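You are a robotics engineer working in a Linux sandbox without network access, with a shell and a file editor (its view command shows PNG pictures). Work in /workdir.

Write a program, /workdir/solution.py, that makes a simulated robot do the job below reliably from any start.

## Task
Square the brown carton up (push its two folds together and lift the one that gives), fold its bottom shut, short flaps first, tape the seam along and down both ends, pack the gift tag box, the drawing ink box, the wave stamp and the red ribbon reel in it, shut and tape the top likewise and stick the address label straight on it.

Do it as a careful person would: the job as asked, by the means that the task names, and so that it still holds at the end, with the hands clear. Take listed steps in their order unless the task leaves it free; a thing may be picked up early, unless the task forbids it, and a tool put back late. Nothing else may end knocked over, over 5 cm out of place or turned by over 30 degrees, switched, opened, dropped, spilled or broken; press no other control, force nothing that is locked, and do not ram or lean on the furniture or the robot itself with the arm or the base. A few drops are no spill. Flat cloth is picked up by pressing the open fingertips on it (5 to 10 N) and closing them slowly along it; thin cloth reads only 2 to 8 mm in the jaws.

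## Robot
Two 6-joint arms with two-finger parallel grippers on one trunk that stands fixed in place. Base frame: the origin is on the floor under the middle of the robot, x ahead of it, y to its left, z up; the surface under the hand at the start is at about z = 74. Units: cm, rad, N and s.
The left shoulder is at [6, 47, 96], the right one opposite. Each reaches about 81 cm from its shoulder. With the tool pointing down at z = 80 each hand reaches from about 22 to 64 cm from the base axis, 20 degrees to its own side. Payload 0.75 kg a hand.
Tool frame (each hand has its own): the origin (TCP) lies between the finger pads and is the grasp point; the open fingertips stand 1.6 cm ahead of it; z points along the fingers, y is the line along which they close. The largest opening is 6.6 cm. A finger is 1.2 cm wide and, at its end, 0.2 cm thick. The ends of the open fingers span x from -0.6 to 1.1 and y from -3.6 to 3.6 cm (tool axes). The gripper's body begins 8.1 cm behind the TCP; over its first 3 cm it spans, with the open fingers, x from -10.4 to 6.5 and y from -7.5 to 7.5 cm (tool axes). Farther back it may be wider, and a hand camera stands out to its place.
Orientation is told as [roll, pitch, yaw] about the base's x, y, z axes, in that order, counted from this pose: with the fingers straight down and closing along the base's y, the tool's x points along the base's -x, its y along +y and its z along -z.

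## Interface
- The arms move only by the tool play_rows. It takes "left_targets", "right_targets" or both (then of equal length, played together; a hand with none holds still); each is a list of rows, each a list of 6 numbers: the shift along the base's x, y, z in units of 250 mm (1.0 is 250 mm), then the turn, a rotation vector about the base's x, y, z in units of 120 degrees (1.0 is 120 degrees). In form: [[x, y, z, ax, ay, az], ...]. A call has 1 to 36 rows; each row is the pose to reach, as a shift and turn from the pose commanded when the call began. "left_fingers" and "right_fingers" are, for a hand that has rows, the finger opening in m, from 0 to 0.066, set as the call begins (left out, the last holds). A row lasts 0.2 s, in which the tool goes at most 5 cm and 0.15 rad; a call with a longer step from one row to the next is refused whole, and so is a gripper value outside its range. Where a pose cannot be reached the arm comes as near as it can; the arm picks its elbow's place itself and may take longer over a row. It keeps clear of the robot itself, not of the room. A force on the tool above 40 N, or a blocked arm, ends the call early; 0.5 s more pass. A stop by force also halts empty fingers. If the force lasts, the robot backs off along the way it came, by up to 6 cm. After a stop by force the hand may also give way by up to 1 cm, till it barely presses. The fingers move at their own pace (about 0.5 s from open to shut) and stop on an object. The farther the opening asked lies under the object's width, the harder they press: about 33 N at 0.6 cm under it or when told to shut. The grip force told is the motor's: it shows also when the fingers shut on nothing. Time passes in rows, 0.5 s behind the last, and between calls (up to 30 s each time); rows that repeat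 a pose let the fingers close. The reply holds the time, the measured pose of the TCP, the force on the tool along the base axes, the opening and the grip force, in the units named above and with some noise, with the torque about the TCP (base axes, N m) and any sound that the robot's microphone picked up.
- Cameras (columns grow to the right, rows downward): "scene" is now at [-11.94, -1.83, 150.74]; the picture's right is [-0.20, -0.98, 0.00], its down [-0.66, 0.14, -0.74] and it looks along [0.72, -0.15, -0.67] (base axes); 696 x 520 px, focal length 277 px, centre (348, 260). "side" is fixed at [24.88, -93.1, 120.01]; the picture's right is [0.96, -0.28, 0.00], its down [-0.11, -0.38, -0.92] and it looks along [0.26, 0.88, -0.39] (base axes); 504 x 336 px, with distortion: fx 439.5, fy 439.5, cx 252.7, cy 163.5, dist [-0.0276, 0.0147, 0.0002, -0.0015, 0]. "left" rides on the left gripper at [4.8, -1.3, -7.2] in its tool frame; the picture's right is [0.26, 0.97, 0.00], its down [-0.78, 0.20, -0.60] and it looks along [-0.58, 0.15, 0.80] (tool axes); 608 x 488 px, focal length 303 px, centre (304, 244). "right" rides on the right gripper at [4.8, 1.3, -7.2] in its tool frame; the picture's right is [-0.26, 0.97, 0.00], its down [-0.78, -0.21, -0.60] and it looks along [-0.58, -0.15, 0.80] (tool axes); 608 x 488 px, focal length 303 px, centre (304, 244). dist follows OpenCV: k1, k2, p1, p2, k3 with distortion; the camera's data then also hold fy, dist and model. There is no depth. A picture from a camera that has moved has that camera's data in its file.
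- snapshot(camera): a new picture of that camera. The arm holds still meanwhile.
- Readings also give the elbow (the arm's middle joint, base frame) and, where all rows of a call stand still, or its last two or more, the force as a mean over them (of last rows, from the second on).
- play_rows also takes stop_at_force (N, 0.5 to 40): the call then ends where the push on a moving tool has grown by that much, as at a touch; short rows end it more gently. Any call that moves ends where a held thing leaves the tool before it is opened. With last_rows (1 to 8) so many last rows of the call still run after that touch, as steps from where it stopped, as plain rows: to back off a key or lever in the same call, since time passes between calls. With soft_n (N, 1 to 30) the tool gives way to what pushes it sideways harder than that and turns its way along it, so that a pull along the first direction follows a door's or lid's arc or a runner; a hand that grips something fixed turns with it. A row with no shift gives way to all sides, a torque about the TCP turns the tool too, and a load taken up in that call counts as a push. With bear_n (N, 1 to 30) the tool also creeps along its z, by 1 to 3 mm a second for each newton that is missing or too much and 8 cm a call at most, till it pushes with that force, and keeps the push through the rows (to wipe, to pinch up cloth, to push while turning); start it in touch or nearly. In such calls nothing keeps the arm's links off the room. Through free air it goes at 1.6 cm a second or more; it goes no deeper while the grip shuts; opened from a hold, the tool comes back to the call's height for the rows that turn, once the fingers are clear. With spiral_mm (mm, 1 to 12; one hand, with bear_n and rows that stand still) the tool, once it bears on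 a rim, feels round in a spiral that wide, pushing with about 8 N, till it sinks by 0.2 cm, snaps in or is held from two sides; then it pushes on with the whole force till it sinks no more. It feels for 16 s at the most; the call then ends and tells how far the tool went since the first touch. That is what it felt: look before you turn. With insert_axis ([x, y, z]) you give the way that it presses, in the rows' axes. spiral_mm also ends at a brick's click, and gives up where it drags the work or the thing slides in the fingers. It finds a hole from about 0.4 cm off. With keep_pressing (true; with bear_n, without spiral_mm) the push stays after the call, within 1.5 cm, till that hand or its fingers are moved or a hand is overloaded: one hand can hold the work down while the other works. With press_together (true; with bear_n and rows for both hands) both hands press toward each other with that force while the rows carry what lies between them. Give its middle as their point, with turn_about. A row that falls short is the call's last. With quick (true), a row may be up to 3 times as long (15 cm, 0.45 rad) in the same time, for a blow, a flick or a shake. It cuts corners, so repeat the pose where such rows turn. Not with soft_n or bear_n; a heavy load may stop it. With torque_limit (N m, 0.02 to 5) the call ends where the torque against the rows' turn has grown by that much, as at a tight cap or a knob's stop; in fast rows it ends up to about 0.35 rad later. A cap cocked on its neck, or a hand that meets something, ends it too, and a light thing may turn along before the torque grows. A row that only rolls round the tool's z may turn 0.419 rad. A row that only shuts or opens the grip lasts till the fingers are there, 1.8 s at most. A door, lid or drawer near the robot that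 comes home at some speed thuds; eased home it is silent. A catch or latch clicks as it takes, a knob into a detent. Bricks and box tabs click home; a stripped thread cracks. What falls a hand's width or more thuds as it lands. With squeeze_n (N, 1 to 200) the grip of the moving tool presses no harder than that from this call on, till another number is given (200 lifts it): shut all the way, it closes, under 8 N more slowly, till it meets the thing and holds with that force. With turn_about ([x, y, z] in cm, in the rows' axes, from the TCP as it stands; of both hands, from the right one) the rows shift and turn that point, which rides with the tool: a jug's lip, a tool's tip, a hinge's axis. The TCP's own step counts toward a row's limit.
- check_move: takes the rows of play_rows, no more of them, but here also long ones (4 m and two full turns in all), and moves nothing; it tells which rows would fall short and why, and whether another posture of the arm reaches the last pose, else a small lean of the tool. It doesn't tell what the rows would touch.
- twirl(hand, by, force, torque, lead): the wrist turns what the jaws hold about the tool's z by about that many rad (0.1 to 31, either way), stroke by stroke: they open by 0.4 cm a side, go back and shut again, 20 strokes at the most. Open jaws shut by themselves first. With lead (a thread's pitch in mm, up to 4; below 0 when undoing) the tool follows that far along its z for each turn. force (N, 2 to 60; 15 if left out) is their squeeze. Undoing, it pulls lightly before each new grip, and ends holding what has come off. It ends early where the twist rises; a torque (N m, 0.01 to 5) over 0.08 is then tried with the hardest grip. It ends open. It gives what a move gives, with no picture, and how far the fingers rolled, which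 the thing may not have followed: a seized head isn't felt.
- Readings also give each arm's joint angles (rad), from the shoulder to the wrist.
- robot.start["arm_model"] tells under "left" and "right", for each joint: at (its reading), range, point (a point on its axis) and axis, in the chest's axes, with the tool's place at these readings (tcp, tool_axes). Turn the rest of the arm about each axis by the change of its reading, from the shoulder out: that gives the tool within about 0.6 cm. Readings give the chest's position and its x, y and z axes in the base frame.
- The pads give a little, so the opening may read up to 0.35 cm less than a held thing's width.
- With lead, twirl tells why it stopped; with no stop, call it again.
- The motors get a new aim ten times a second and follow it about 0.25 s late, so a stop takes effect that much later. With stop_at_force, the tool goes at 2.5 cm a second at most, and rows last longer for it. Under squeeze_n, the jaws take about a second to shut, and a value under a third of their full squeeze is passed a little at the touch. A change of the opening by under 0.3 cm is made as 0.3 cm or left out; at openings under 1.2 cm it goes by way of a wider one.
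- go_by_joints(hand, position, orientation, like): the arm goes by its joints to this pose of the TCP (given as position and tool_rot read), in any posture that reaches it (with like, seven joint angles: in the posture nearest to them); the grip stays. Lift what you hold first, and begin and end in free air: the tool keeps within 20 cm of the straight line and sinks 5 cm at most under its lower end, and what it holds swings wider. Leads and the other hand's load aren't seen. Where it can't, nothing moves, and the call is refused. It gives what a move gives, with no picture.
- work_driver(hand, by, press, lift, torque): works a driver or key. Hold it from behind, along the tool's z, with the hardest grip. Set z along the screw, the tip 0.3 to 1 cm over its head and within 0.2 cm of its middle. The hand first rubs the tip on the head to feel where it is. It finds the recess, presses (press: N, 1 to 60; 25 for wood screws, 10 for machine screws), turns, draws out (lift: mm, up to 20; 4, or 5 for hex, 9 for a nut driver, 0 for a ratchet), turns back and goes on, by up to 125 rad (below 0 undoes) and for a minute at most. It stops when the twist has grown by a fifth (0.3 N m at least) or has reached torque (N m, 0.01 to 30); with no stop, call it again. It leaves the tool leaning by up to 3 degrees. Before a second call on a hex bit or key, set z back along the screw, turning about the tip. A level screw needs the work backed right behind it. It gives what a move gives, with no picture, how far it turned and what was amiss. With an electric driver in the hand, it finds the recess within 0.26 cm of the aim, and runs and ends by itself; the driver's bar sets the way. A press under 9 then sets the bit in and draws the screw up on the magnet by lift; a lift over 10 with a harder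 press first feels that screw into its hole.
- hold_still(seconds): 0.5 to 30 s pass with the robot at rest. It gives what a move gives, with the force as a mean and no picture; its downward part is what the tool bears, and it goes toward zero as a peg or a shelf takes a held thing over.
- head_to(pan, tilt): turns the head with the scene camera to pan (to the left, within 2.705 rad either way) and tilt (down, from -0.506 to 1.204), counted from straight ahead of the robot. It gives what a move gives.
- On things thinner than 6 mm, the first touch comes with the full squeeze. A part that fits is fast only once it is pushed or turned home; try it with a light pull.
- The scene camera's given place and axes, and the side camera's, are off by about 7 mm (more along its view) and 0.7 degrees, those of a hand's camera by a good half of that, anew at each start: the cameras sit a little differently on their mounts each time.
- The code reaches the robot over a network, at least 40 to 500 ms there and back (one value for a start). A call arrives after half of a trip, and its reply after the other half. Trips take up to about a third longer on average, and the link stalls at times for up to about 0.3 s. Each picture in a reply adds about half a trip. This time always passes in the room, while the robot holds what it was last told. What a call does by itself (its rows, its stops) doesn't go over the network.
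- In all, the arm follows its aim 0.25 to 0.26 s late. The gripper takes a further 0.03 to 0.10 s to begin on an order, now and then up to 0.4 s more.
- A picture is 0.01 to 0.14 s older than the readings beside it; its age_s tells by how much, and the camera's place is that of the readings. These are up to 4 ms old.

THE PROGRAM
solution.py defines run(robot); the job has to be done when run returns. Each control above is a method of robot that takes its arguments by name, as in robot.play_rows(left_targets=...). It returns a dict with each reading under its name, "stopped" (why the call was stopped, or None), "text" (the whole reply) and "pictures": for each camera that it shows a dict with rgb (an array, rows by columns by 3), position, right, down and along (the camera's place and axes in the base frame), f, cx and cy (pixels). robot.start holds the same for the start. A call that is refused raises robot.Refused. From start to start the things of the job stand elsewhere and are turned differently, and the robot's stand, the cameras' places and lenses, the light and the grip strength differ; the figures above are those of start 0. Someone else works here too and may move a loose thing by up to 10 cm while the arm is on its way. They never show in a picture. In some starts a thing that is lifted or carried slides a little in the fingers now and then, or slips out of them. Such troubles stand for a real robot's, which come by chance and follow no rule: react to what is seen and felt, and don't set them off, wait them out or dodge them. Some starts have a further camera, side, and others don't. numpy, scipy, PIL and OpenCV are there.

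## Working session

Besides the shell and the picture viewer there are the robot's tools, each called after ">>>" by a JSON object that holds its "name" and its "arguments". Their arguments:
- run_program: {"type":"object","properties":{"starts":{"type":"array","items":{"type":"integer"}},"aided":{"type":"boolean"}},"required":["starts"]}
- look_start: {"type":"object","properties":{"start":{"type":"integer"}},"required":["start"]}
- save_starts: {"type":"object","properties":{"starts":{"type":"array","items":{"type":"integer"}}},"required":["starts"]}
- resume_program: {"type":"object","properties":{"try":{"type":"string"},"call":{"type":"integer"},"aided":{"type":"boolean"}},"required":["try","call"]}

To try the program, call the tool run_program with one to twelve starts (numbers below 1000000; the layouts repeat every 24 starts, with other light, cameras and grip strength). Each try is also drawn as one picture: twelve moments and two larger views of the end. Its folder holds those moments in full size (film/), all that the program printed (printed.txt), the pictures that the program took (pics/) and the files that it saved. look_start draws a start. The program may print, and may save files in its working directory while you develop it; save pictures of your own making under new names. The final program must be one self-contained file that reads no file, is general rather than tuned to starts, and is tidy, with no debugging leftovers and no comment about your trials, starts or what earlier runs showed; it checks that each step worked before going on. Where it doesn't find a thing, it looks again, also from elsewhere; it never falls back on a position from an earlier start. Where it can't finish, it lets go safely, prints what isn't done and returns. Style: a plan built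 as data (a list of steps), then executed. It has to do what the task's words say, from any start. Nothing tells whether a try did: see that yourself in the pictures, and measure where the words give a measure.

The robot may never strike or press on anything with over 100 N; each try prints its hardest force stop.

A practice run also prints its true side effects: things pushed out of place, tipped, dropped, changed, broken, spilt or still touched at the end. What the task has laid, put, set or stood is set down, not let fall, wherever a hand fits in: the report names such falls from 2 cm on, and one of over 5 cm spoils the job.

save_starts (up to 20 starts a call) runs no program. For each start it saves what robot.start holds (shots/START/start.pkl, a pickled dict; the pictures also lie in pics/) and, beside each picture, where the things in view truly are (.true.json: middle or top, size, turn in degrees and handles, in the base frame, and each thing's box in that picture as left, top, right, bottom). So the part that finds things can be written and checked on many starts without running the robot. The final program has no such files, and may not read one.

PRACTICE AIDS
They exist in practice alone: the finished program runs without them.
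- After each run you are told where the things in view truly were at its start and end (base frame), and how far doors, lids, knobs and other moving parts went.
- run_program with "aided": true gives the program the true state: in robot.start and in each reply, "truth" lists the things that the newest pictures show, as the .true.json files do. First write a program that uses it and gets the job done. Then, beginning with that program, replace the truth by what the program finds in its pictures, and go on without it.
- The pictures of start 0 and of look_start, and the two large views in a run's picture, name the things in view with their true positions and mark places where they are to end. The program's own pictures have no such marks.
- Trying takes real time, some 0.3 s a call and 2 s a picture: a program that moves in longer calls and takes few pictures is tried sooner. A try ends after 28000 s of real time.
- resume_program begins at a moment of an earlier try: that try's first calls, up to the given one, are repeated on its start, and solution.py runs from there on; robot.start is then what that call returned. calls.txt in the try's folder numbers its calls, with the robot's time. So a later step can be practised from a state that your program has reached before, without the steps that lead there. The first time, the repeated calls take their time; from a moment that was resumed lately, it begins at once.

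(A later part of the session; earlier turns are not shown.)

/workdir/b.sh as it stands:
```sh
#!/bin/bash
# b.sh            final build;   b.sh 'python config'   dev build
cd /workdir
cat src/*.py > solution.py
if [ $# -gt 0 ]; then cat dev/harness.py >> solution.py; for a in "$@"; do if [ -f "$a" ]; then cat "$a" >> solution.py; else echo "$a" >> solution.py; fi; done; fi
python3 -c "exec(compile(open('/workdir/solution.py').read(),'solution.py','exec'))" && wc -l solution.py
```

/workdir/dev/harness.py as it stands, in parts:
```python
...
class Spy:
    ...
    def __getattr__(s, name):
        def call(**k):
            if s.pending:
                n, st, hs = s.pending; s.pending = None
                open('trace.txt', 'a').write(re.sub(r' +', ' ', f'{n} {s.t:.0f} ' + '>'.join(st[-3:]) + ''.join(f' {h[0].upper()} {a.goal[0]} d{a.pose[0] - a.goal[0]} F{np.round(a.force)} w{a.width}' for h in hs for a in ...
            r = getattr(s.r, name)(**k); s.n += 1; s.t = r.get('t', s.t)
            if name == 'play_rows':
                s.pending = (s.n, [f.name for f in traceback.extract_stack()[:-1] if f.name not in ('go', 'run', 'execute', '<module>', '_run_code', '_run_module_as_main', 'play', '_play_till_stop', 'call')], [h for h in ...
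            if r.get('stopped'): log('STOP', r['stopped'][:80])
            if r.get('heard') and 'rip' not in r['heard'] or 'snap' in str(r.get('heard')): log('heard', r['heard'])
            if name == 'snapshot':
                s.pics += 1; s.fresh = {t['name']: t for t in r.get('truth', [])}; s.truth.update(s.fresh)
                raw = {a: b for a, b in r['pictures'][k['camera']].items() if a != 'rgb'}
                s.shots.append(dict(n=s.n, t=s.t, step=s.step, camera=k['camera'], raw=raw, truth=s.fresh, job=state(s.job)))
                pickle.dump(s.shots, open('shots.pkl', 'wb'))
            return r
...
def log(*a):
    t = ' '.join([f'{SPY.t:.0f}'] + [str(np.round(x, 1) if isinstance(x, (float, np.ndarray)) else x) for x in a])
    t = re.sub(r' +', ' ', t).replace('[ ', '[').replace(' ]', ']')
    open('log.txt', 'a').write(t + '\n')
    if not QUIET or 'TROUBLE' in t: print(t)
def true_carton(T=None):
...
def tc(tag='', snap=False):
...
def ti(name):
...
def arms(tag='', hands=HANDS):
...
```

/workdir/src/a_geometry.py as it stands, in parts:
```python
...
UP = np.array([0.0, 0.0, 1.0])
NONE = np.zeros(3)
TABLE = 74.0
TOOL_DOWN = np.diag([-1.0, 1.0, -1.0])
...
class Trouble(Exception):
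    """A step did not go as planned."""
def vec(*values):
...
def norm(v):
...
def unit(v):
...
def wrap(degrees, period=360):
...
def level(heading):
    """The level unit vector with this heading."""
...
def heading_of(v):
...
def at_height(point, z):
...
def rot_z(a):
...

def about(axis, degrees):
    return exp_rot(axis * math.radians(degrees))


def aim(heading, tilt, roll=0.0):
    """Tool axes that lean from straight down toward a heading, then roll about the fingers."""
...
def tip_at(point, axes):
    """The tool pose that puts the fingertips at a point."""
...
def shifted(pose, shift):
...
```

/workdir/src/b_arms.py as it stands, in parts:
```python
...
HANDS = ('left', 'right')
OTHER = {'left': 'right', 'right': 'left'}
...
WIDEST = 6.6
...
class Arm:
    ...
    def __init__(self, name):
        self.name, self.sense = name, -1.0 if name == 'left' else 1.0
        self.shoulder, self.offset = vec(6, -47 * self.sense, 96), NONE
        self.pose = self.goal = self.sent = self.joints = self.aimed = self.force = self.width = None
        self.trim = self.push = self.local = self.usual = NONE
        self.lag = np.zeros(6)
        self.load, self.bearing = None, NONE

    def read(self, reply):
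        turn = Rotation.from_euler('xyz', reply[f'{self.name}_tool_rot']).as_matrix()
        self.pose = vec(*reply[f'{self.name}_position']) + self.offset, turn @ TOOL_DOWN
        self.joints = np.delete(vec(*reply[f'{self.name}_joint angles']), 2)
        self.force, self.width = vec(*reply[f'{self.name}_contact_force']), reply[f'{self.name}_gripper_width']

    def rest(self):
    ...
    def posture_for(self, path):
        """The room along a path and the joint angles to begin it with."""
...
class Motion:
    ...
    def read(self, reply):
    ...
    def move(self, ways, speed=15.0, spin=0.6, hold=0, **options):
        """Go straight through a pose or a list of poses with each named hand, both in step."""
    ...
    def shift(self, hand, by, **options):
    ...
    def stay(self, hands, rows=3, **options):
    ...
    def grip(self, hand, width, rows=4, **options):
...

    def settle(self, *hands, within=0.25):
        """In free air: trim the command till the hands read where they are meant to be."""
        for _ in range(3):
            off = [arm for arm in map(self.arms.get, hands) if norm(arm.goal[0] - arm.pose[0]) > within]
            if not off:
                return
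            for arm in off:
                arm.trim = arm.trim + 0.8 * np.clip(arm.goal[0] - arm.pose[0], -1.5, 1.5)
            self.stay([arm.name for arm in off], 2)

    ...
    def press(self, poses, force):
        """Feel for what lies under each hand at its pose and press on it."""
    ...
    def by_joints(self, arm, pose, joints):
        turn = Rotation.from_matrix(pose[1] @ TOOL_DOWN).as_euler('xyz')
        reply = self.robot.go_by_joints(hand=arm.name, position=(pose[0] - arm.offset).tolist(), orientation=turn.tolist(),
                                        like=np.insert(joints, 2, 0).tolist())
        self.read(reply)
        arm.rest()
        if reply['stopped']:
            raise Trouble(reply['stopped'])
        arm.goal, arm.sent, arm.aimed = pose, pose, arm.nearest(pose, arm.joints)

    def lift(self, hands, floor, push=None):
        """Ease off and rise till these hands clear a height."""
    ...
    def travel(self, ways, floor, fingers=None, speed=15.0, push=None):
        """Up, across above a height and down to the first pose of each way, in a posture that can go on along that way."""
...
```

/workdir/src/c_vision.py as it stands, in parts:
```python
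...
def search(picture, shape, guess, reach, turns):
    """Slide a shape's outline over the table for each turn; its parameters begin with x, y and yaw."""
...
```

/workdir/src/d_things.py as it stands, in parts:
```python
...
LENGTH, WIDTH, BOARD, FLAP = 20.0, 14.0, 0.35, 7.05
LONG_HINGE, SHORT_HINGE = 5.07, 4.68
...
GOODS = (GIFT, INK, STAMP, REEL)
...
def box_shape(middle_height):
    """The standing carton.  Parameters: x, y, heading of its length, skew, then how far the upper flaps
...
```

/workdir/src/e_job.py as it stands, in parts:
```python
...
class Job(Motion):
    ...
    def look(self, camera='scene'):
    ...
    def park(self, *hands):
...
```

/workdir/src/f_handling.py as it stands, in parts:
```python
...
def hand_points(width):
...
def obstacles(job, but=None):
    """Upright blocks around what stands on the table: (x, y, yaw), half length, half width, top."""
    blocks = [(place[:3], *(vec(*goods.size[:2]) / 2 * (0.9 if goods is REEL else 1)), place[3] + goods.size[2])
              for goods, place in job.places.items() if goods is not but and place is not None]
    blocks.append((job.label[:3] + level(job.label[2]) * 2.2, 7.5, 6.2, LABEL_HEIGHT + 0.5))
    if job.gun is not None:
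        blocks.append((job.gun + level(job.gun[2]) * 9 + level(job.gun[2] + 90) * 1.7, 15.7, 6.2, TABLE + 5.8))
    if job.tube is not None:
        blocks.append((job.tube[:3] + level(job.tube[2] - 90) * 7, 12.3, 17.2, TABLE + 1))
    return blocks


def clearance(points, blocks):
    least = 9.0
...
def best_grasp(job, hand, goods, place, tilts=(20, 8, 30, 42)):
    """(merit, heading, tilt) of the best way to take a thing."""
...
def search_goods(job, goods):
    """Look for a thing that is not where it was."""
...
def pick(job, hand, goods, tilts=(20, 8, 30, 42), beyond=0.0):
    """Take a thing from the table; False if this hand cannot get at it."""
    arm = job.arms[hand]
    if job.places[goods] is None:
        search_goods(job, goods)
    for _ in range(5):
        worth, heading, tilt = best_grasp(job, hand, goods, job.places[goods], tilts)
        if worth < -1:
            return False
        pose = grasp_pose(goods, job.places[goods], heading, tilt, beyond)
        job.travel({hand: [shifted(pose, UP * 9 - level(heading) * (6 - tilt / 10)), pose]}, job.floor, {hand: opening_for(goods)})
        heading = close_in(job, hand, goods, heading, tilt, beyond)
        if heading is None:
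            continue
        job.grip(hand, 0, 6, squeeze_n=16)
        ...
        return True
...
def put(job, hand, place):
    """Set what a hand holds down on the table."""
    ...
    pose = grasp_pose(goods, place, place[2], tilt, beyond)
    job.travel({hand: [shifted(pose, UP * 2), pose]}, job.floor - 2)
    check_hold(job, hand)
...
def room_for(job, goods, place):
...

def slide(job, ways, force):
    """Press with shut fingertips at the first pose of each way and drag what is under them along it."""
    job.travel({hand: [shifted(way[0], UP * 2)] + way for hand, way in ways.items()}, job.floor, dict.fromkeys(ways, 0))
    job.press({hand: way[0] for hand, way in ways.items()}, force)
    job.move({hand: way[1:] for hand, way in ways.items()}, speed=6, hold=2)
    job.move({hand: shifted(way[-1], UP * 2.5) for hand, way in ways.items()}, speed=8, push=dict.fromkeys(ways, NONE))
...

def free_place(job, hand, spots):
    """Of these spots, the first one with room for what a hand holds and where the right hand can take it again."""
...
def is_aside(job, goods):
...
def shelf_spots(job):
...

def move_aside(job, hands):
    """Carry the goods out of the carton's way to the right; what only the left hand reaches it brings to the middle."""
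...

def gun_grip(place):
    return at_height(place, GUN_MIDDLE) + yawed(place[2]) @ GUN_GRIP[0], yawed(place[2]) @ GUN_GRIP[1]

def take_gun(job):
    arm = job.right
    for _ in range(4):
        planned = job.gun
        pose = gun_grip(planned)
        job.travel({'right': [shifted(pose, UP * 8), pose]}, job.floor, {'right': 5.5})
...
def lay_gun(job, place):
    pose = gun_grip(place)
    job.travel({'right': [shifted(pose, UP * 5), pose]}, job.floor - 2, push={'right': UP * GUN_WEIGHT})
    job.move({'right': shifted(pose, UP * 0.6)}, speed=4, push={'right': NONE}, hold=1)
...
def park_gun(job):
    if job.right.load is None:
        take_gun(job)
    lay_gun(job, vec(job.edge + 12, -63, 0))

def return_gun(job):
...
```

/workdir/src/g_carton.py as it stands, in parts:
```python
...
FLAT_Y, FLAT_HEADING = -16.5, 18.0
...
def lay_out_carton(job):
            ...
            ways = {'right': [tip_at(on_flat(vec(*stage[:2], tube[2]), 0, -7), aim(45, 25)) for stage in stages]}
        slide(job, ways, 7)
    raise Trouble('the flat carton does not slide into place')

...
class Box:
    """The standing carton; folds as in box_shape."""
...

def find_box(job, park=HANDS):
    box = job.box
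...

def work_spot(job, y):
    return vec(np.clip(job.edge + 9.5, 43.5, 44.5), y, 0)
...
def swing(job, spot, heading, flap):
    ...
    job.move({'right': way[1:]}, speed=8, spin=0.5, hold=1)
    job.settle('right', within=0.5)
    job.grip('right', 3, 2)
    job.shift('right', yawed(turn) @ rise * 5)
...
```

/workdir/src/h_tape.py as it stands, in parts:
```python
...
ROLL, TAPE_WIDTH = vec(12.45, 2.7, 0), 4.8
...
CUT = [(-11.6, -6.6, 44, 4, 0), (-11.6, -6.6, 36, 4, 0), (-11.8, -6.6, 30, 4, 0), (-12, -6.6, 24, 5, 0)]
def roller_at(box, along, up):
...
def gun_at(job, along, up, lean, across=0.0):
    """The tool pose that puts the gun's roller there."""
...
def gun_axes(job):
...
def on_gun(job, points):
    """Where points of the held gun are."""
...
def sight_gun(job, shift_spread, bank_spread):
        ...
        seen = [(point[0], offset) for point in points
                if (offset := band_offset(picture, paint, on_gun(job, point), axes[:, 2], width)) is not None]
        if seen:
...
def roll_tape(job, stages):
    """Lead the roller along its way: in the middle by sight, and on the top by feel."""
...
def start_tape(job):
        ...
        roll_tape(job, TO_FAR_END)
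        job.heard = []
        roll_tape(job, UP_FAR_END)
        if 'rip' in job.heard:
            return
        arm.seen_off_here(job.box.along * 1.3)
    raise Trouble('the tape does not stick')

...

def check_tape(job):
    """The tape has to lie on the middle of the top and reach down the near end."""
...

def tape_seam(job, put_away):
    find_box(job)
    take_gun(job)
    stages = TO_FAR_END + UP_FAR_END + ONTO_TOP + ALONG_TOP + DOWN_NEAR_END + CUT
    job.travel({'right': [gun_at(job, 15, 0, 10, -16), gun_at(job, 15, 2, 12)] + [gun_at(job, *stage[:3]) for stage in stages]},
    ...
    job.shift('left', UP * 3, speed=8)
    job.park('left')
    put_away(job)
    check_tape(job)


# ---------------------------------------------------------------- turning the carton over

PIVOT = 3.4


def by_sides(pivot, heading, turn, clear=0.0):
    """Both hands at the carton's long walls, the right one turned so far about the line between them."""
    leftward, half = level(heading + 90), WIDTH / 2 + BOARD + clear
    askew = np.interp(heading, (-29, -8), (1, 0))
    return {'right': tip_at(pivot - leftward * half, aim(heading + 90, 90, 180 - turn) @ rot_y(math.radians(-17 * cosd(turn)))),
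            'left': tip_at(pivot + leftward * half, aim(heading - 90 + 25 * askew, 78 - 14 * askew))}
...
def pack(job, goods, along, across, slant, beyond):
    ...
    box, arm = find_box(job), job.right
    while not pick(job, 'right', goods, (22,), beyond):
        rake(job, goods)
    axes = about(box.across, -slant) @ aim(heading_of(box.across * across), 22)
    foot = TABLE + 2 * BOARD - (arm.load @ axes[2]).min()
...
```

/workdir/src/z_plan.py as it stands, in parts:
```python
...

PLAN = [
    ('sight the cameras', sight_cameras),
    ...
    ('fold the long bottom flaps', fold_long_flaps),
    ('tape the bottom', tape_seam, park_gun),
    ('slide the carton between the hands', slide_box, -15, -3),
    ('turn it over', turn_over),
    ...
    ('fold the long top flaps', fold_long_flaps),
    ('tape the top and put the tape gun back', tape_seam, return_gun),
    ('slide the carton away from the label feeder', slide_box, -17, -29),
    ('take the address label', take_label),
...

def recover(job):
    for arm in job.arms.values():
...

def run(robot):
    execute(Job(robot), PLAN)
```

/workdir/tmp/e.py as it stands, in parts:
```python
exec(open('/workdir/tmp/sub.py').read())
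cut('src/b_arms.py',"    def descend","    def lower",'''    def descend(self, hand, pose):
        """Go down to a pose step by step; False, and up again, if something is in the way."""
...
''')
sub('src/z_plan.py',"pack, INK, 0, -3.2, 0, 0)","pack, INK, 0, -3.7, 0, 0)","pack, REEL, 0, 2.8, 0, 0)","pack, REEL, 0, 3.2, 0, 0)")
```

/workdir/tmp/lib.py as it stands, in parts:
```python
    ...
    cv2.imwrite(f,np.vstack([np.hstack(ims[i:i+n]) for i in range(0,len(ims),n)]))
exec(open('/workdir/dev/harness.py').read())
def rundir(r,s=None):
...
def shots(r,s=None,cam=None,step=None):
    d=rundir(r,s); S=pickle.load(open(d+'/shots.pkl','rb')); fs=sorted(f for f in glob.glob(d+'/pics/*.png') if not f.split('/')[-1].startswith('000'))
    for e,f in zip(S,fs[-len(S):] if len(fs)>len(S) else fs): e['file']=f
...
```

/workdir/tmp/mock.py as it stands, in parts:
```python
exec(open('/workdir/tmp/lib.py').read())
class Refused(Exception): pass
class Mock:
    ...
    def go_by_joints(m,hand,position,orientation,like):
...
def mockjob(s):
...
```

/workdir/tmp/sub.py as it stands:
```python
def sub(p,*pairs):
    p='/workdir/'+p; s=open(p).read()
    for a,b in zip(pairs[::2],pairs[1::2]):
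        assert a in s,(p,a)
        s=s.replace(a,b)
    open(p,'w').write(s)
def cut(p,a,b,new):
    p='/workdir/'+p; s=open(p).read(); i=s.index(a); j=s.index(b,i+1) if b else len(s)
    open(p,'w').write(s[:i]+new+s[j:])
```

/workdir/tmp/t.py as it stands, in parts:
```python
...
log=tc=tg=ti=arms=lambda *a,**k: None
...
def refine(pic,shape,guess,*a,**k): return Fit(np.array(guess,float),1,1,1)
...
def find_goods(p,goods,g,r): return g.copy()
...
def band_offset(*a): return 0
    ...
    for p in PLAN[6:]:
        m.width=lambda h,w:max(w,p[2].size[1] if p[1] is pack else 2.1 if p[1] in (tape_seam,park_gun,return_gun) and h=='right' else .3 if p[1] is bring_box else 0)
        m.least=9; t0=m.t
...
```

```bash
cd /workdir; ls runs/077_start16 runs/077_start16/film; grep -n "^ *10\(8[6-9]\|9[0-3]\)" runs/077_start16/calls.txt | cut -c1-300; tail -5 runs/077_start16/calls.txt | cut -c1-300
```

```text
runs/077_start16:
calls.txt
film
film.png
log.txt
pics
printed.txt
shots.pkl
solution.py
steps.pkl
trace.txt

runs/077_start16/film:
00_830s.png
01_1021s.png
02_1195s.png
03_1255s.png
04_1312s.png
05_1334s.png
06_1341s.png
07_1349s.png
08_1370s.png
09_1391s.png
10_1399s.png
11_1437s.png
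1086:1086 1402.2 s play_rows
1087:1087 1404.0 s play_rows
1088:1088 1405.0 s play_rows
1089:1089 1406.0 s play_rows
1090:1090 1409.0 s play_rows
1091:1091 1416.8 s play_rows
1092:1092 1417.8 s play_rows
1093:1093 1418.8 s play_rows
1100 1432.2 s play_rows
1101 1433.8 s play_rows
1102 1433.9 s snapshot
1103 1435.8 s play_rows
1104 1437.2 s play_rows
```

```bash
cd /workdir; python3 tmp/s.py 77 16 1391 1435 3 420 20 scene; cat runs/077_start16/printed.txt | tail -5
```

```text
8
1214 TROUBLE in turn its sides to the hands again : right hand out of reach, approached as far as the arm can ['bring_box:1599', 'swing:1589', 'grip:344']
1430 TROUBLE in tape the top and put the tape gun back : the carton is not to be seen ['tape_seam:1842', 'check_tape:1814', 'find_box:1528']
1434 TROUBLE in tape the top and put the tape gun back : the carton is not to be seen ['tape_seam:1824', 'find_box:1528']
Not done: tape the top and put the tape gun back
pictures 39 last step: tape the top and put the tape gun back 1104
```

View /workdir/tmp/m.png

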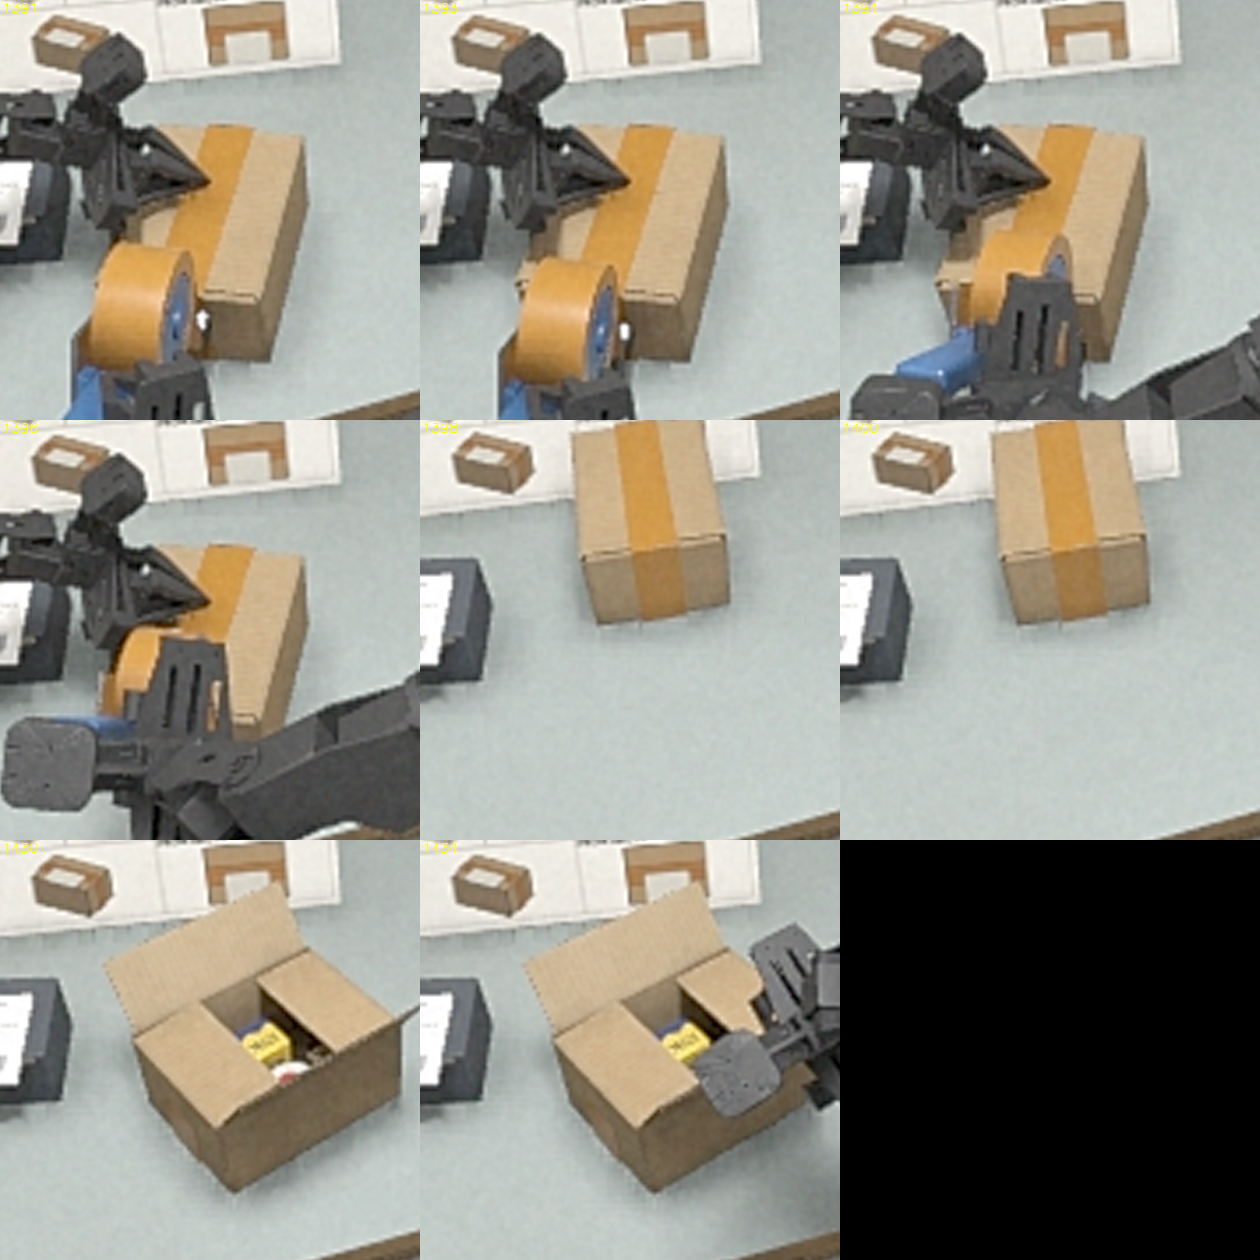

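View /workdir/runs/077_start16/film.png

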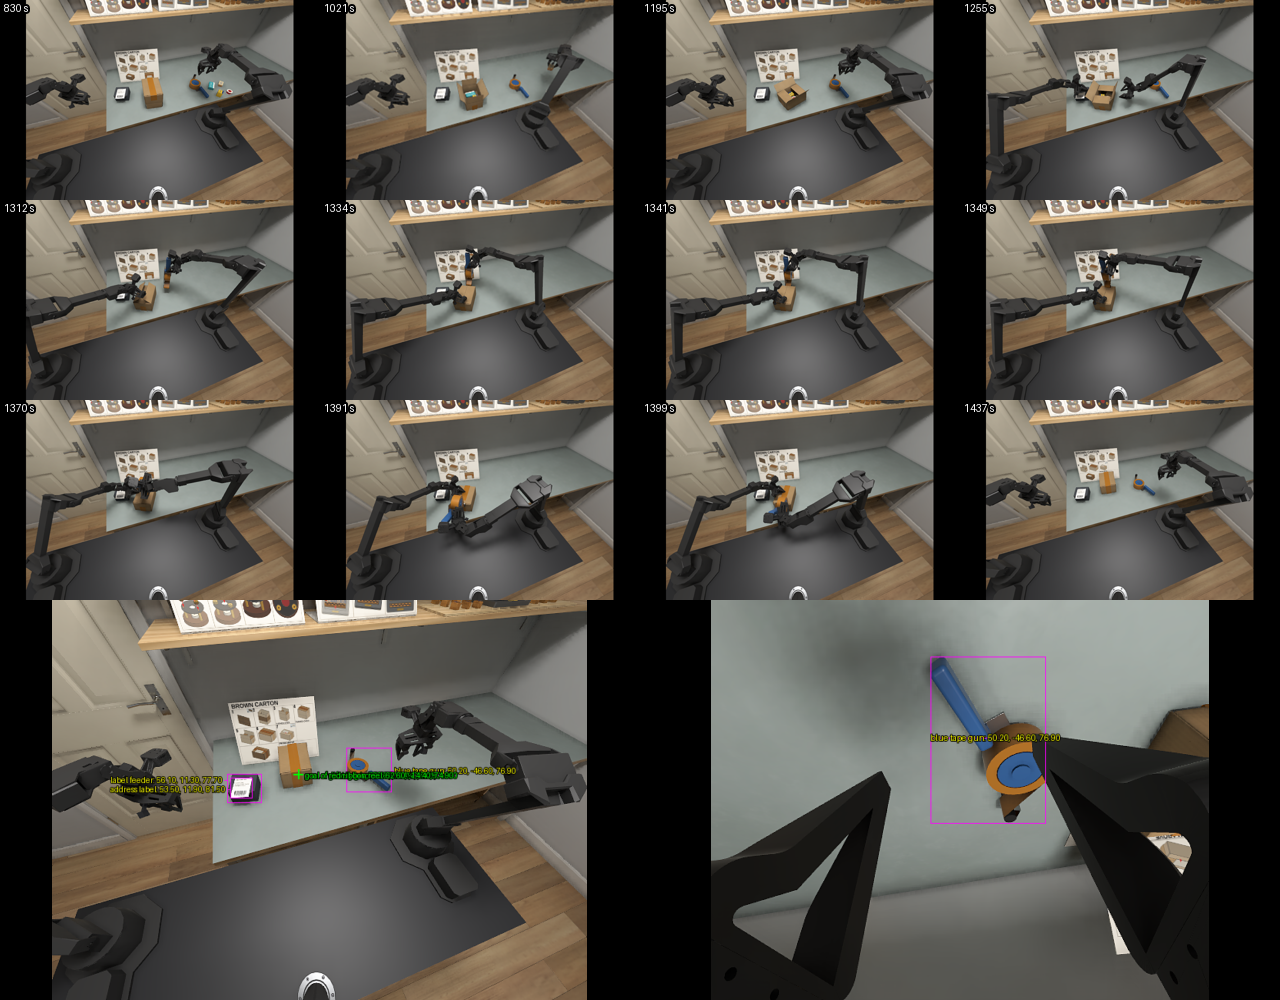

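```bash
cd /workdir; python3 - <<'E'
exec(open('tmp/sub.py').read())
sub('tmp/lib.py',"fs=sorted(f for f in glob.glob(d+'/pics/*.png') if not f.split('/')[-1].startswith('000'))","fs=sorted((f for f in glob.glob(d+'/pics/*.png') if not f.split('/')[-1].startswith('000')),key=lambda f:int(f.split('/')[-1].split('_')[0]))")
E
ls shots | tr '\n' ' '
cat > tmp/t9.py <<'E'
exec(open('/workdir/tmp/mock.py').read())
import warnings; warnings.simplefilter('ignore')
for st in range(24):
    try: job,m=mockjob(st)
    except Exception as e: print(st,e); continue
    job.tube=vec(max(42.5, job.edge + 8.5), FLAT_Y, FLAT_HEADING,2); job.gun=None
    allp=dict(job.places); out=[]
    for g in GOODS:
        job.places={g:allp[g]}
        p=allp[g]
        w={h:best_grasp(job,h,g,p)[0] for h in HANDS}
        s=f'{g.name.split()[-2]} {p[:3].round(0)} L{w["left"]:.1f} R{w["right"]:.1f}'
        if max(w.values())<.3:
            s+=' !! out '+str([round(wrap(p[2]-heading_of(p[:3]-job.arms[h].shoulder),180)) for h in HANDS])
            for mis in (10,20,30,40):
                s+=f' m{mis}:'+'%.1f'%max(best_grasp(job,h,g,p+vec(0,0,k*mis,0))[0] for h in HANDS for k in (1,-1))
            out.append(s)
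    print(st,round(job.edge),job.label[:3].round(),*out)
E
python3 tmp/t9.py
```

```text
0 1 10 11 12 13 14 15 16 17 18 19 2 20 21 22 23 3 4 5 6 7 8 9 0 30 [64.  6.  1.] wave [  50.    0. -180.] L0.2 R0.1 !! out [46, -47] m10:0.1 m20:0.3 m30:0.7 m40:1.0
1 30 [62.  8.  5.] wave [ 62.  -5. -18.] L-9.0 R-9.1 !! out [25, -54] m10:-9.0 m20:-9.0 m30:-9.0 m40:1.0
2 30 [59.  3.  7.]
3 32 [64. 14.  5.]
4 30 [64. 10.  3.]
5 34 [66.  9.  0.]
6 29 [ 64.  11. -16.]
7 29 [60.  9.  0.]
8 30 [60. 14.  0.] wave [49. -1. 28.] L-9.1 R-0.5 !! out [76, -19] m10:-0.5 m20:-0.5 m30:0.0 m40:0.6
9 29 [60.  9.  0.] wave [50.  2. 99.] L-0.7 R-9.1 !! out [-36, 51] m10:0.9 m20:1.1 m30:1.3 m40:1.3
10 30 [ 62.  11. -18.] wave [  52.    9. -107.] L-1.8 R-9.0 !! out [-68, 22] m10:-1.6 m20:-1.0 m30:-0.2 m40:1.0
11 30 [60.  9.  0.]
12 30 [60. 10.  6.] wave [ 52.   5. -90.] L-2.1 R-9.0 !! out [-47, 41] m10:-0.4 m20:0.2 m30:0.5 m40:0.8
13 30 [60.  9.  0.]
14 35 [ 65.   8. -12.] wave [ 53.  -3. -51.] L-0.7 R-9.1 !! out [-4, 86] m10:-0.7 m20:-0.9 m30:-0.4 m40:0.0
15 30 [60.  9.  0.]
16 28 [ 54.  12. -14.]
17 35 [66. 14.  0.]
18 30 [60.  9.  0.]
19 34 [67. 16. 13.] wave [56. 10. 41.] L-9.1 R-9.0 !! out [77, -8] m10:-9.0 m20:1.0 m30:1.1 m40:1.2
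20 29 [60.  9.  0.]
21 35 [69. 14.  4.]
22 28 [ 61.  12. -26.]
23 34 [66.  9.  0.] wave [  55.    2. -175.] L-9.0 R-9.0 !! out [48, -40] m10:1.0 m20:1.1 m30:1.1 m40:1.1
```

```bash
cd /workdir; python3 - <<'E'
exec(open('tmp/sub.py').read())
sub('src/a_geometry.py','''def about(axis, degrees):''','''def roll_pitch_yaw(matrix):
    yaw = math.atan2(matrix[1, 0], matrix[0, 0])
    rest = rot_z(-yaw) @ matrix
    return [math.atan2(-rest[1, 2], rest[1, 1]), math.atan2(-rest[2, 0], rest[0, 0]), yaw]


def about(axis, degrees):''')
sub('src/b_arms.py',
'''        turn = Rotation.from_matrix(pose[1] @ TOOL_DOWN).as_euler('xyz')
        reply = self.robot.go_by_joints(hand=arm.name, position=(pose[0] - arm.offset).tolist(), orientation=turn.tolist(),
                                        like=np.insert(joints, 2, 0).tolist())''',
'''        reply = self.robot.go_by_joints(hand=arm.name, position=(pose[0] - arm.offset).tolist(),
                                        orientation=roll_pitch_yaw(pose[1] @ TOOL_DOWN), like=np.insert(joints, 2, 0).tolist())''',
"self.force = self.width = None","self.force = self.width = self.squeeze = None",
'''        self.force, self.width = vec(*reply[f'{self.name}_contact_force']), reply[f'{self.name}_gripper_width']
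''','''        self.force = vec(*reply[f'{self.name}_contact_force'])
        self.width, self.squeeze = reply[f'{self.name}_gripper_width'], reply[f'{self.name}_grasp_force']
''',
'''    def settle(self, *hands, within=0.25):
        """In free air: trim the command till the hands read where they are meant to be."""
        for _ in range(3):
            off = [arm for arm in map(self.arms.get, hands) if norm(arm.goal[0] - arm.pose[0]) > within]
            if not off:
                return
            for arm in off:
                arm.trim = arm.trim + 0.8 * np.clip(arm.goal[0] - arm.pose[0], -1.5, 1.5)
''','''    def settle(self, *hands, within=0.25, free=(1, 1, 1)):
        """Trim the command till the hands read where they are meant to be, along the base axes in which they are free."""
        for _ in range(3):
            off = [arm for arm in map(self.arms.get, hands) if norm((arm.goal[0] - arm.pose[0]) * free) > within]
            if not off:
                return
            for arm in off:
                arm.trim = arm.trim + 0.8 * np.clip(arm.goal[0] - arm.pose[0], -1.5, 1.5) * free
''')
sub('src/g_carton.py',"job.settle('right', within=0.5)\n    job.grip('right', 3, 2)","job.settle('right', within=0.5, free=(1, 1, 0))\n    job.grip('right', 3, 2)")
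cut('src/g_carton.py','def find_box(job','def work_spot','''def fit_box(picture, box, reach, turn):
    shape, guess = box_shape(box.middle[2]), vec(*box.middle[:2], box.heading, 0, *box.folds)
    guesses = [search(picture, shape, guess, reach, turns) for turns in ([0], range(-turn, turn + 1, 6))]
    guesses += [guesses[0] + np.eye(8)[2] * turn for turn in (-8, 8)]
    fits = [refine(picture, shape, start, (2, 2, 8, 8, 10, 10, 10, 10), slack=2) for start in guesses]
    return refine(picture, shape, max(fits, key=lambda fit: fit.edges * fit.fill).values, (1, 1, 5, 5, 8, 8, 8, 8), slack=1)


def find_box(job, park=HANDS):
    if park:
        job.park(*park)
    for reach, turn in ((12, 30), (28, 84)):
        fit = fit_box(job.look(), job.box, reach, turn)
        log('box', fit.values, fit.edges, fit.fill, fit.shown); tc()
        if fit.good and fit.edges > 0.6:
            break
    if not fit.good:
        raise Trouble('the carton is not to be seen')
    job.box = Box(at_height(fit.values, job.box.middle[2]), fit.values[2], fit.values[3], fit.values[4:])
    job.floor = job.box.middle[2] + LONG_HINGE + FLAP * max(0, *map(cosd, job.box.folds)) + 2.5
    return job.box


''')
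sub('src/f_handling.py',"[shifted(pose, UP * 2), pose]}, job.floor - 2)","[shifted(pose, UP * 2), pose]}, job.floor)",
"[shifted(pose, UP * 5), pose]}, job.floor - 2, push","[shifted(pose, UP * 5), pose]}, job.floor + 1.5, push",
'''def take_gun(job):
    arm = job.right
''','''def take_gun(job):
    arm = job.right
    if arm.load is not None:
        return
''',
'''    if job.right.load is None:
        take_gun(job)
    lay_gun''','''    take_gun(job)
    lay_gun''')
cut('src/f_handling.py','def slide(job','def free_place','''def drag(job, ways, force):
    """Press with the fingertips at the first pose of each way and drag what is under them along it."""
    job.press({hand: way[0] for hand, way in ways.items()}, force)
    job.move({hand: way[1:] for hand, way in ways.items()}, speed=6, hold=2)
    job.move({hand: shifted(way[-1], UP * 2.5) for hand, way in ways.items()}, speed=8, push=dict.fromkeys(ways, NONE))


def raking_way(goods, place, by, axes):
    """The fingertips on top of a thing, a little behind its middle so that it does not tip."""
    top = at_height(place, TABLE + goods.size[2] + 0.4) - unit(by) * 0.6 - unit(at_height(axes[:, 2], 0)) * 0.3
    return [tip_at(top + by * share, axes) for share in (0, 0.5, 1)]


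def plan_rake(job, goods):
    """The hand, its axes and the shift that bring a thing best within reach."""
    place, options = job.places[goods], []
    for by in (level(heading) * distance for distance in (5, 8, 12) for heading in range(90, 271, 20)):
        target = place + np.append(by, 0)
        on_table = target[1] <= max(place[1], job.label[1] + 2)
        if not on_table or room_for(job, goods, target) < 0.5 or room_for(job, goods, (place + target) / 2) < -0.5:
            continue
        worth = max(best_grasp(job, hand, goods, target)[0] for hand in HANDS) + 0.2 * abs(unit(by) @ level(place[2]))
        for hand, tilt, turn in itertools.product(HANDS, (28, 38, 46), (0, -25, 25)):
            axes = aim(heading_of(place[:3] - job.arms[hand].shoulder) + turn, tilt)
            way = raking_way(goods, place, by, axes)
            clear = min(clearance(tcp + hand_points(0) @ axes.T, obstacles(job, goods)) for tcp, _ in way)
            if clear > 0.3 and job.arms[hand].posture_for([shifted(way[0], UP * 6)] + way)[0] > 0.04:
                options.append((worth + min(clear, 1.5) * 0.3 - norm(by) * 0.01 - tilt * 0.003, hand, axes, by))
    if not options:
        raise Trouble(f'no hand can get at the {goods.name}')
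    return max(options, key=lambda option: option[0])[1:]


def rake(job, goods):
    """Slide a thing that no hand can take to where one can."""
    hand, axes, by = plan_rake(job, goods)
    planned = job.places[goods]
    way = raking_way(goods, planned, by, axes)
    job.park(OTHER[hand])
    job.travel({hand: [shifted(way[0], UP * 7 - unit(at_height(axes[:, 2], 0)) * 3)] + way}, job.floor, {hand: 5})
    job.settle(hand)
    place = find_goods(job.look(hand), goods, planned, 13)
    log('rake', goods.name, hand, planned, place, by, ti(goods.name))
    job.places[goods] = None if place is None else np.append(place[:3], TABLE)
    if place is None or norm(place[:2] - planned[:2]) > 4:
        return
    way = raking_way(goods, place, by, axes)
    job.move({hand: shifted(way[0], UP * 2)}, speed=8, fingers={hand: 0})
    job.settle(hand)
    drag(job, {hand: way}, 6)
    job.places[goods][:2] += by[:2]


''')
sub('src/g_carton.py',"        slide(job, ways, 7)\n","        job.travel({hand: [shifted(way[0], UP * 2)] + way for hand, way in ways.items()}, job.floor, dict.fromkeys(ways, 0))\n        drag(job, ways, 7)\n")
sub('src/h_tape.py',
'''                if (offset := band_offset(picture, paint, on_gun(job, point), axes[:, 2], width)) is not None]''',
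'''                if (offset := band_offset(picture, paint, on_gun(job, point), axes[:, 2], width)) is not None and abs(offset) < 5 * shift_spread]''',
'''    job.heard = []
    for stage in CUT:
        roll_tape(job, [stage])
        if 'snap' in job.heard:
            break
    job.move({'right': gun_at(job, -16.5, -5, stage[2])}''','''    job.heard = []
    roll_tape(job, CUT[:-1])
    if 'snap' not in job.heard:
        roll_tape(job, CUT[-1:])
    job.move({'right': gun_at(job, -16.5, -5, 36)}''',
"def tape_seam(job, put_away):","def tape_seam(job):",
'''    job.park('left')
    put_away(job)
    check_tape(job)
''','''    job.park('left')


def check_tape(job, put_away):
    """The tape has to lie on the middle of the top and reach down the near end; if it does not, tape once more."""
    box = find_box(job)
    picture = job.look()
    spots = [(along, 0) for along in range(-8, 9, 4)] + [(-10.35, -1.5), (-10.35, -3)]
    offsets = [band_offset(picture, 'tape', roller_at(box, *spot), box.across, TAPE_WIDTH) for spot in spots]
    log('tape', *offsets, '|', *[band_offset(picture, 'tape', roller_at(box, -10.35, -d), box.across, TAPE_WIDTH) for d in (4, 5, 6, 7, 8)])
    if sum(offset is None or abs(offset) > 2 for offset in offsets) > 2:
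        tape_seam(job)
        put_away(job)
        raise Trouble('the tape did not cover the seam')
''',
'''    while not pick(job, 'right', goods, (22,), beyond):
        rake(job, goods)
''','''    if not pick(job, 'right', goods, (22,), beyond):
        move_aside(job, HANDS, [goods], anew=True)
        raise Trouble(f'the {goods.name} had to be brought within reach')
''')
cut('src/h_tape.py','def check_tape(job):','def tape_seam','')
cut('src/f_handling.py','def move_aside','def gun_grip','''def set_down(job, hand):
    """The right hand sets what it holds aside; the left one sets it in the middle, for the right one to take."""
    middle = [(job.edge + x, y) for y in (1, 4, -2, 12) for x in (8, 12, 5, 16, 20)]
    put(job, hand, free_place(job, hand, middle if hand == 'left' else shelf_spots(job)))


def move_one(job, hands, waiting):
    """Move the one of these goods that is best to take; False if none of the hands can take any."""
    options = [(best_grasp(job, hand, goods, job.places[goods])[0], hand, goods) for hand in hands for goods in waiting]
    worth, hand, goods = max(options, key=lambda o: o[0] + 2 * (o[1] == 'right' and o[0] > 0.3))
    if worth > 0.3:
        job.park(OTHER[hand])
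        if pick(job, hand, goods):
            set_down(job, hand)
    elif 'left' in hands:
        rake(job, goods)
    return worth > 0.3 or 'left' in hands


def move_aside(job, hands):
    """Carry the goods out of the carton's way to the right."""
    for _ in range(16):
        for goods in GOODS:
            if job.places[goods] is None:
                search_goods(job, goods)
        waiting = [goods for goods in GOODS if not is_aside(job, goods)]
        if not waiting or not move_one(job, hands, waiting):
            return
    raise Trouble('the goods are still in the way')


''')
sub('src/h_tape.py','''    if not pick(job, 'right', goods, (22,), beyond):
        move_aside(job, HANDS, [goods], anew=True)
        raise Trouble(f'the {goods.name} had to be brought within reach')
''','''    for _ in range(5):
        if pick(job, 'right', goods, (22,), beyond):
            break
        move_one(job, HANDS, [goods])
    else:
        raise Trouble(f'the right hand cannot get at the {goods.name}')
''')
sub('src/f_handling.py','''    return blocks


def clearance''','''    if job.box is not None:
        blocks.append((vec(*job.box.middle[:2], job.box.heading), LENGTH / 2 + 1, WIDTH / 2 + 2, job.floor - 2))
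    return blocks


def clearance''')
sub('src/z_plan.py',"    ('tape the bottom', tape_seam, park_gun),\n","""    ('tape the bottom', tape_seam),
    ('lay the tape gun aside', park_gun),
    ('check the bottom tape', check_tape, park_gun),
""","    ('tape the top and put the tape gun back', tape_seam, return_gun),\n","""    ('tape the top', tape_seam),
    ('put the tape gun back', return_gun),
    ('check the top tape', check_tape, return_gun),
""")
cut('src/z_plan.py','def recover','def run(','''def note_loss(job, hand):
    """What a hand held has slipped out: it is to be looked for."""
    arm = job.arms[hand]
    if job.held[hand]:
        job.places[job.held[hand][0]] = None
    else:
        job.gun = vec(*(arm.pose[0] - gun_axes(job) @ job.gun_hold[0])[:2], heading_of(gun_axes(job)[:, 0]))
    arm.load = job.held[hand] = None


def recover(job):
    """Let go of the carton, bring both hands into free air and set down the goods that they hold."""
    job.stay(HANDS, 4, push=dict.fromkeys(HANDS, NONE))
    for hand, arm in job.arms.items():
        arm.bearing = NONE
        if arm.load is not None and arm.width < 1.2:
            note_loss(job, hand)
        if arm.load is None and arm.width > 0.1 and arm.squeeze > 4:
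            job.grip(hand, arm.width + 1.5)
        if arm.load is None and arm.goal[0][2] < job.floor:
            job.shift(hand, UP * 2 - arm.goal[1][:, 2] * 2, speed=6)
    job.lift(HANDS, job.floor)
    for hand in HANDS:
        if job.held[hand]:
            set_down(job, hand)


def leave_off(job):
    if job.right.load is not None:
        return_gun(job)
    job.park()


def attempt(job, what, act, *arguments):
    try:
        act(job, *arguments)
        return True
    except (Trouble, job.robot.Refused) as trouble:
        print(f'Trouble in "{what}": {trouble}')
        return False


def execute(job, plan):
    for number, step in enumerate(plan):
        for _ in range(ATTEMPTS):
            if attempt(job, *step):
                break
            any(attempt(job, 'recover', recover) for _ in range(ATTEMPTS))
        else:
            attempt(job, 'leave off', leave_off)
            print('Not done:', '; '.join(what for what, *_ in plan[number:]))
            return
    print('All steps are done.')


''')
sub('src/z_plan.py',"PLAN = [","ATTEMPTS = 4\nPLAN = [")
sub('dev/harness.py',"            if r.get('stopped'): log('STOP', r['stopped'][:80])\n","""            if r.get('stopped'): log('STOP', r['stopped'][:120])
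            odd = [x for x in r if not x.startswith(('left_', 'right_', 'chest', 'head')) and x not in ('t', 'stopped', 'text', 'pictures', 'truth', 'heard')]
            if odd: log('ODD', s.n, name, {x: str(r[x])[:150] for x in odd})
            open('text.txt', 'a').write(f'#{s.n} {name} ' + r.get('text', '')[:1500] + '\\n')
""","if not QUIET or 'TROUBLE' in t: print(t)","if not QUIET: print(t)")
E
sed -i 's/(tape_seam,park_gun,return_gun)/(tape_seam,park_gun,return_gun,check_tape)/' tmp/t.py; python3 tmp/t.py; python3 - <<'E'
exec(open('/workdir/tmp/lib.py').read())
for _ in range(5):
    M=Rotation.random().as_matrix(); print(abs(Rotation.from_euler('xyz',roll_pitch_yaw(M)).as_matrix()-M).max())
E
cat >> dev/harness.py <<'E'
def inspect(job):
    b = job.box
    if b is None: return
    try:
        for hand, pose in (('right', (b.top + b.along * 16 + UP * 12 - b.across * 6, aim(b.heading + 150, 15))), ('right', (b.top - b.along * 3 + UP * 13, aim(b.heading + 60, 5)))):
            job.travel({hand: pose}, job.floor, {hand: WIDEST}); job.look(hand); log('label', ti('address label')); tc()
        job.park()
    except Trouble as e: log('inspect', e)
E
./b.sh "EXTRA=inspect"
```

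```text
     slide the carton away from the label feeder 0.09 ('left', 2, [47.0, -9.0, 82.0], 57.3)
ok 909.0999999999997 8 485
     slide the carton away from the label feeder 0.05 ('left', 2, [48.0, -9.0, 82.0], 58.0)
ok 911.5999999999996 8 486
     slide the carton away from the label feeder 0.09 ('left', 2, [47.0, -9.0, 82.0], 57.3)
ok 928.5999999999996 6 498
     slide the carton away from the label feeder 0.09 ('left', 2, [47.0, -9.0, 82.0], 57.3)
ok 911.2999999999996 8 485
3.3306690738754696e-16
2.220446049250313e-16
1.1102230246251565e-16
4.440892098500626e-16
4.440892098500626e-16
2291 solution.py
```

```bash
cd /workdir; ./b.sh "EXTRA=inspect" "FROM='tape the top'"
```

```text
2292 solution.py
```

>>> {"name": "resume_program", "arguments": {"try": "runs/077_start16", "call": 981, "aided": true}}

```text
start 16: the program ran to its end; ended at 1558 s after 201 calls; force stops 4, the hardest at 50 N; side effects: none; picture: runs/078_start16/film.png
truly, at the start (base frame, cm): brown carton middle [44.0, -8.9, 74.2], turned -96.0 degrees; gift tag box middle [31.6, 12.9, 75.5], turned 161.0 degrees; brown carton inside top [39.6, -8.4, 81.3], turned -96.0 degrees; drawing ink box middle [32.4, 22.5, 76.7], turned 101.0 degrees; wave stamp middle [42.7, 10.4, 75.3], turned 177.0 degrees; red ribbon reel middle [43.6, 17.3, 75.2], turned -77.0 degrees; address label middle [53.5, 11.9, 81.5], turned -104.0 degrees; brown carton left bottom flap middle [36.1, -5.0, 74.8], turned to 0.0 degrees (shut 90.0, open 0.0); brown carton front bottom flap middle [35.4, -7.9, 74.2], turned to 0.0 degrees (shut 90.0, open 0.0); brown carton back bottom flap middle [33.9, -21.8, 75.1], turned to 0.0 degrees (shut 90.0, open 0.0); brown carton left wall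 middle [44.3, -5.9, 74.8], turned to 2.0 degrees (shut 90.0, open 0.0); brown carton back wall middle [42.5, -22.8, 75.1], turned to 178.0 degrees (shut 90.0, open 0.0); brown carton left top flap middle [52.5, -6.8, 74.8], turned to 0.0 degrees (shut 90.0, open 0.0); brown carton front top flap middle [52.6, -9.8, 74.2], turned to 0.0 degrees (shut 90.0, open 0.0); brown carton back top flap middle [51.1, -23.7, 75.1], turned to 0.0 degrees (shut 90.0, open 0.0); label feeder middle [56.1, 11.3, 77.7], turned -104.0 degrees
truly, at the end (base frame, cm): brown carton middle [46.7, -1.5, 79.2], turned -27.0 degrees; brown carton inside top [43.5, -8.0, 74.9], turned -27.0 degrees; address label middle [53.6, 11.9, 81.5], turned -104.0 degrees; blue tape gun middle [50.2, -46.6, 76.9], turned 19.0 degrees; brown carton left top flap middle [37.8, -4.9, 84.1], turned to 90.0 degrees (shut 90.0, open 0.0); brown carton left wall middle [34.6, -3.4, 79.4], turned to 88.5 degrees (shut 90.0, open 0.0); label feeder middle [56.1, 11.3, 77.7], turned -104.0 degrees; brown carton front top flap middle [45.2, -4.6, 84.4], turned to 90.3 degrees (shut 90.0, open 0.0); brown carton back top flap middle [42.3, -11.2, 84.5], turned to 90.3 degrees (shut 90.0, open 0.0); brown carton back wall middle [40.6, -14.5, 79.6], turned to 91.5 degrees (shut 90.0, open 0.0)
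truly, parts that move: brown carton left bottom flap turns from 90 (shut) to 0 (open) degrees: 0 at the start, 0 to 89.6 on the way, 89.6 at the end; brown carton front bottom flap turns from 90 (shut) to 0 (open) degrees: 0 at the start, 0 to 88.7 on the way, 88.7 at the end; brown carton back bottom flap turns from 90 (shut) to 0 (open) degrees: 0 at the start, 0 to 89.6 on the way, 89.3 at the end; brown carton left wall turns from 90 (shut) to 0 (open) degrees: 2 at the start, 2 to 88.5 on the way, 88.5 at the end; brown carton back wall turns from 90 (shut) to 0 (open) degrees: 178 at the start, 91.5 to 178 on the way, 91.5 at the end; brown carton left top flap turns from 90 (shut) to 0 (open) degrees: 0 at the start, 0 to 94.6 on the way, 90 at the end; brown carton front top flap turns from 90 (shut) to 0 (open) degrees: 0 at the start, -35.9 to 90.6 on the way, 90.3 at the end; brown carton back top flap turns from 90 (shut) to 0 (open) degrees: 0 at the start, -39 to 90.8 on the way, 90.3 at the end
resumed 077 tape the top
Trouble in "slide the carton away from the label feeder": stopped in row 2 (left hand): the force on the tool passed its limit at 49 N (the readings are from after the stop); the commanded pose is now the measured one
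Trouble in "slide the carton away from the label feeder": stopped in row 2 (left hand): the force on the tool passed its limit at 49 N (the readings are from after the stop); the commanded pose is now the measured one
Trouble in "slide the carton away from the label feeder": stopped in row 2 (left hand): the force on the tool passed its limit at 50 N (the readings are from after the stop); the commanded pose is now the measured one
Trouble in "slide the carton away from the label feeder": stopped in row 2 (left hand): the force on the tool passed its limit at 43 N (the readings are from after the stop); the commanded pose is now the measured one
Not done: slide the carton away from the label feeder; take the address label; stick the address label on
pictures 42 last step: slide the carton away from the label feeder 1182
```

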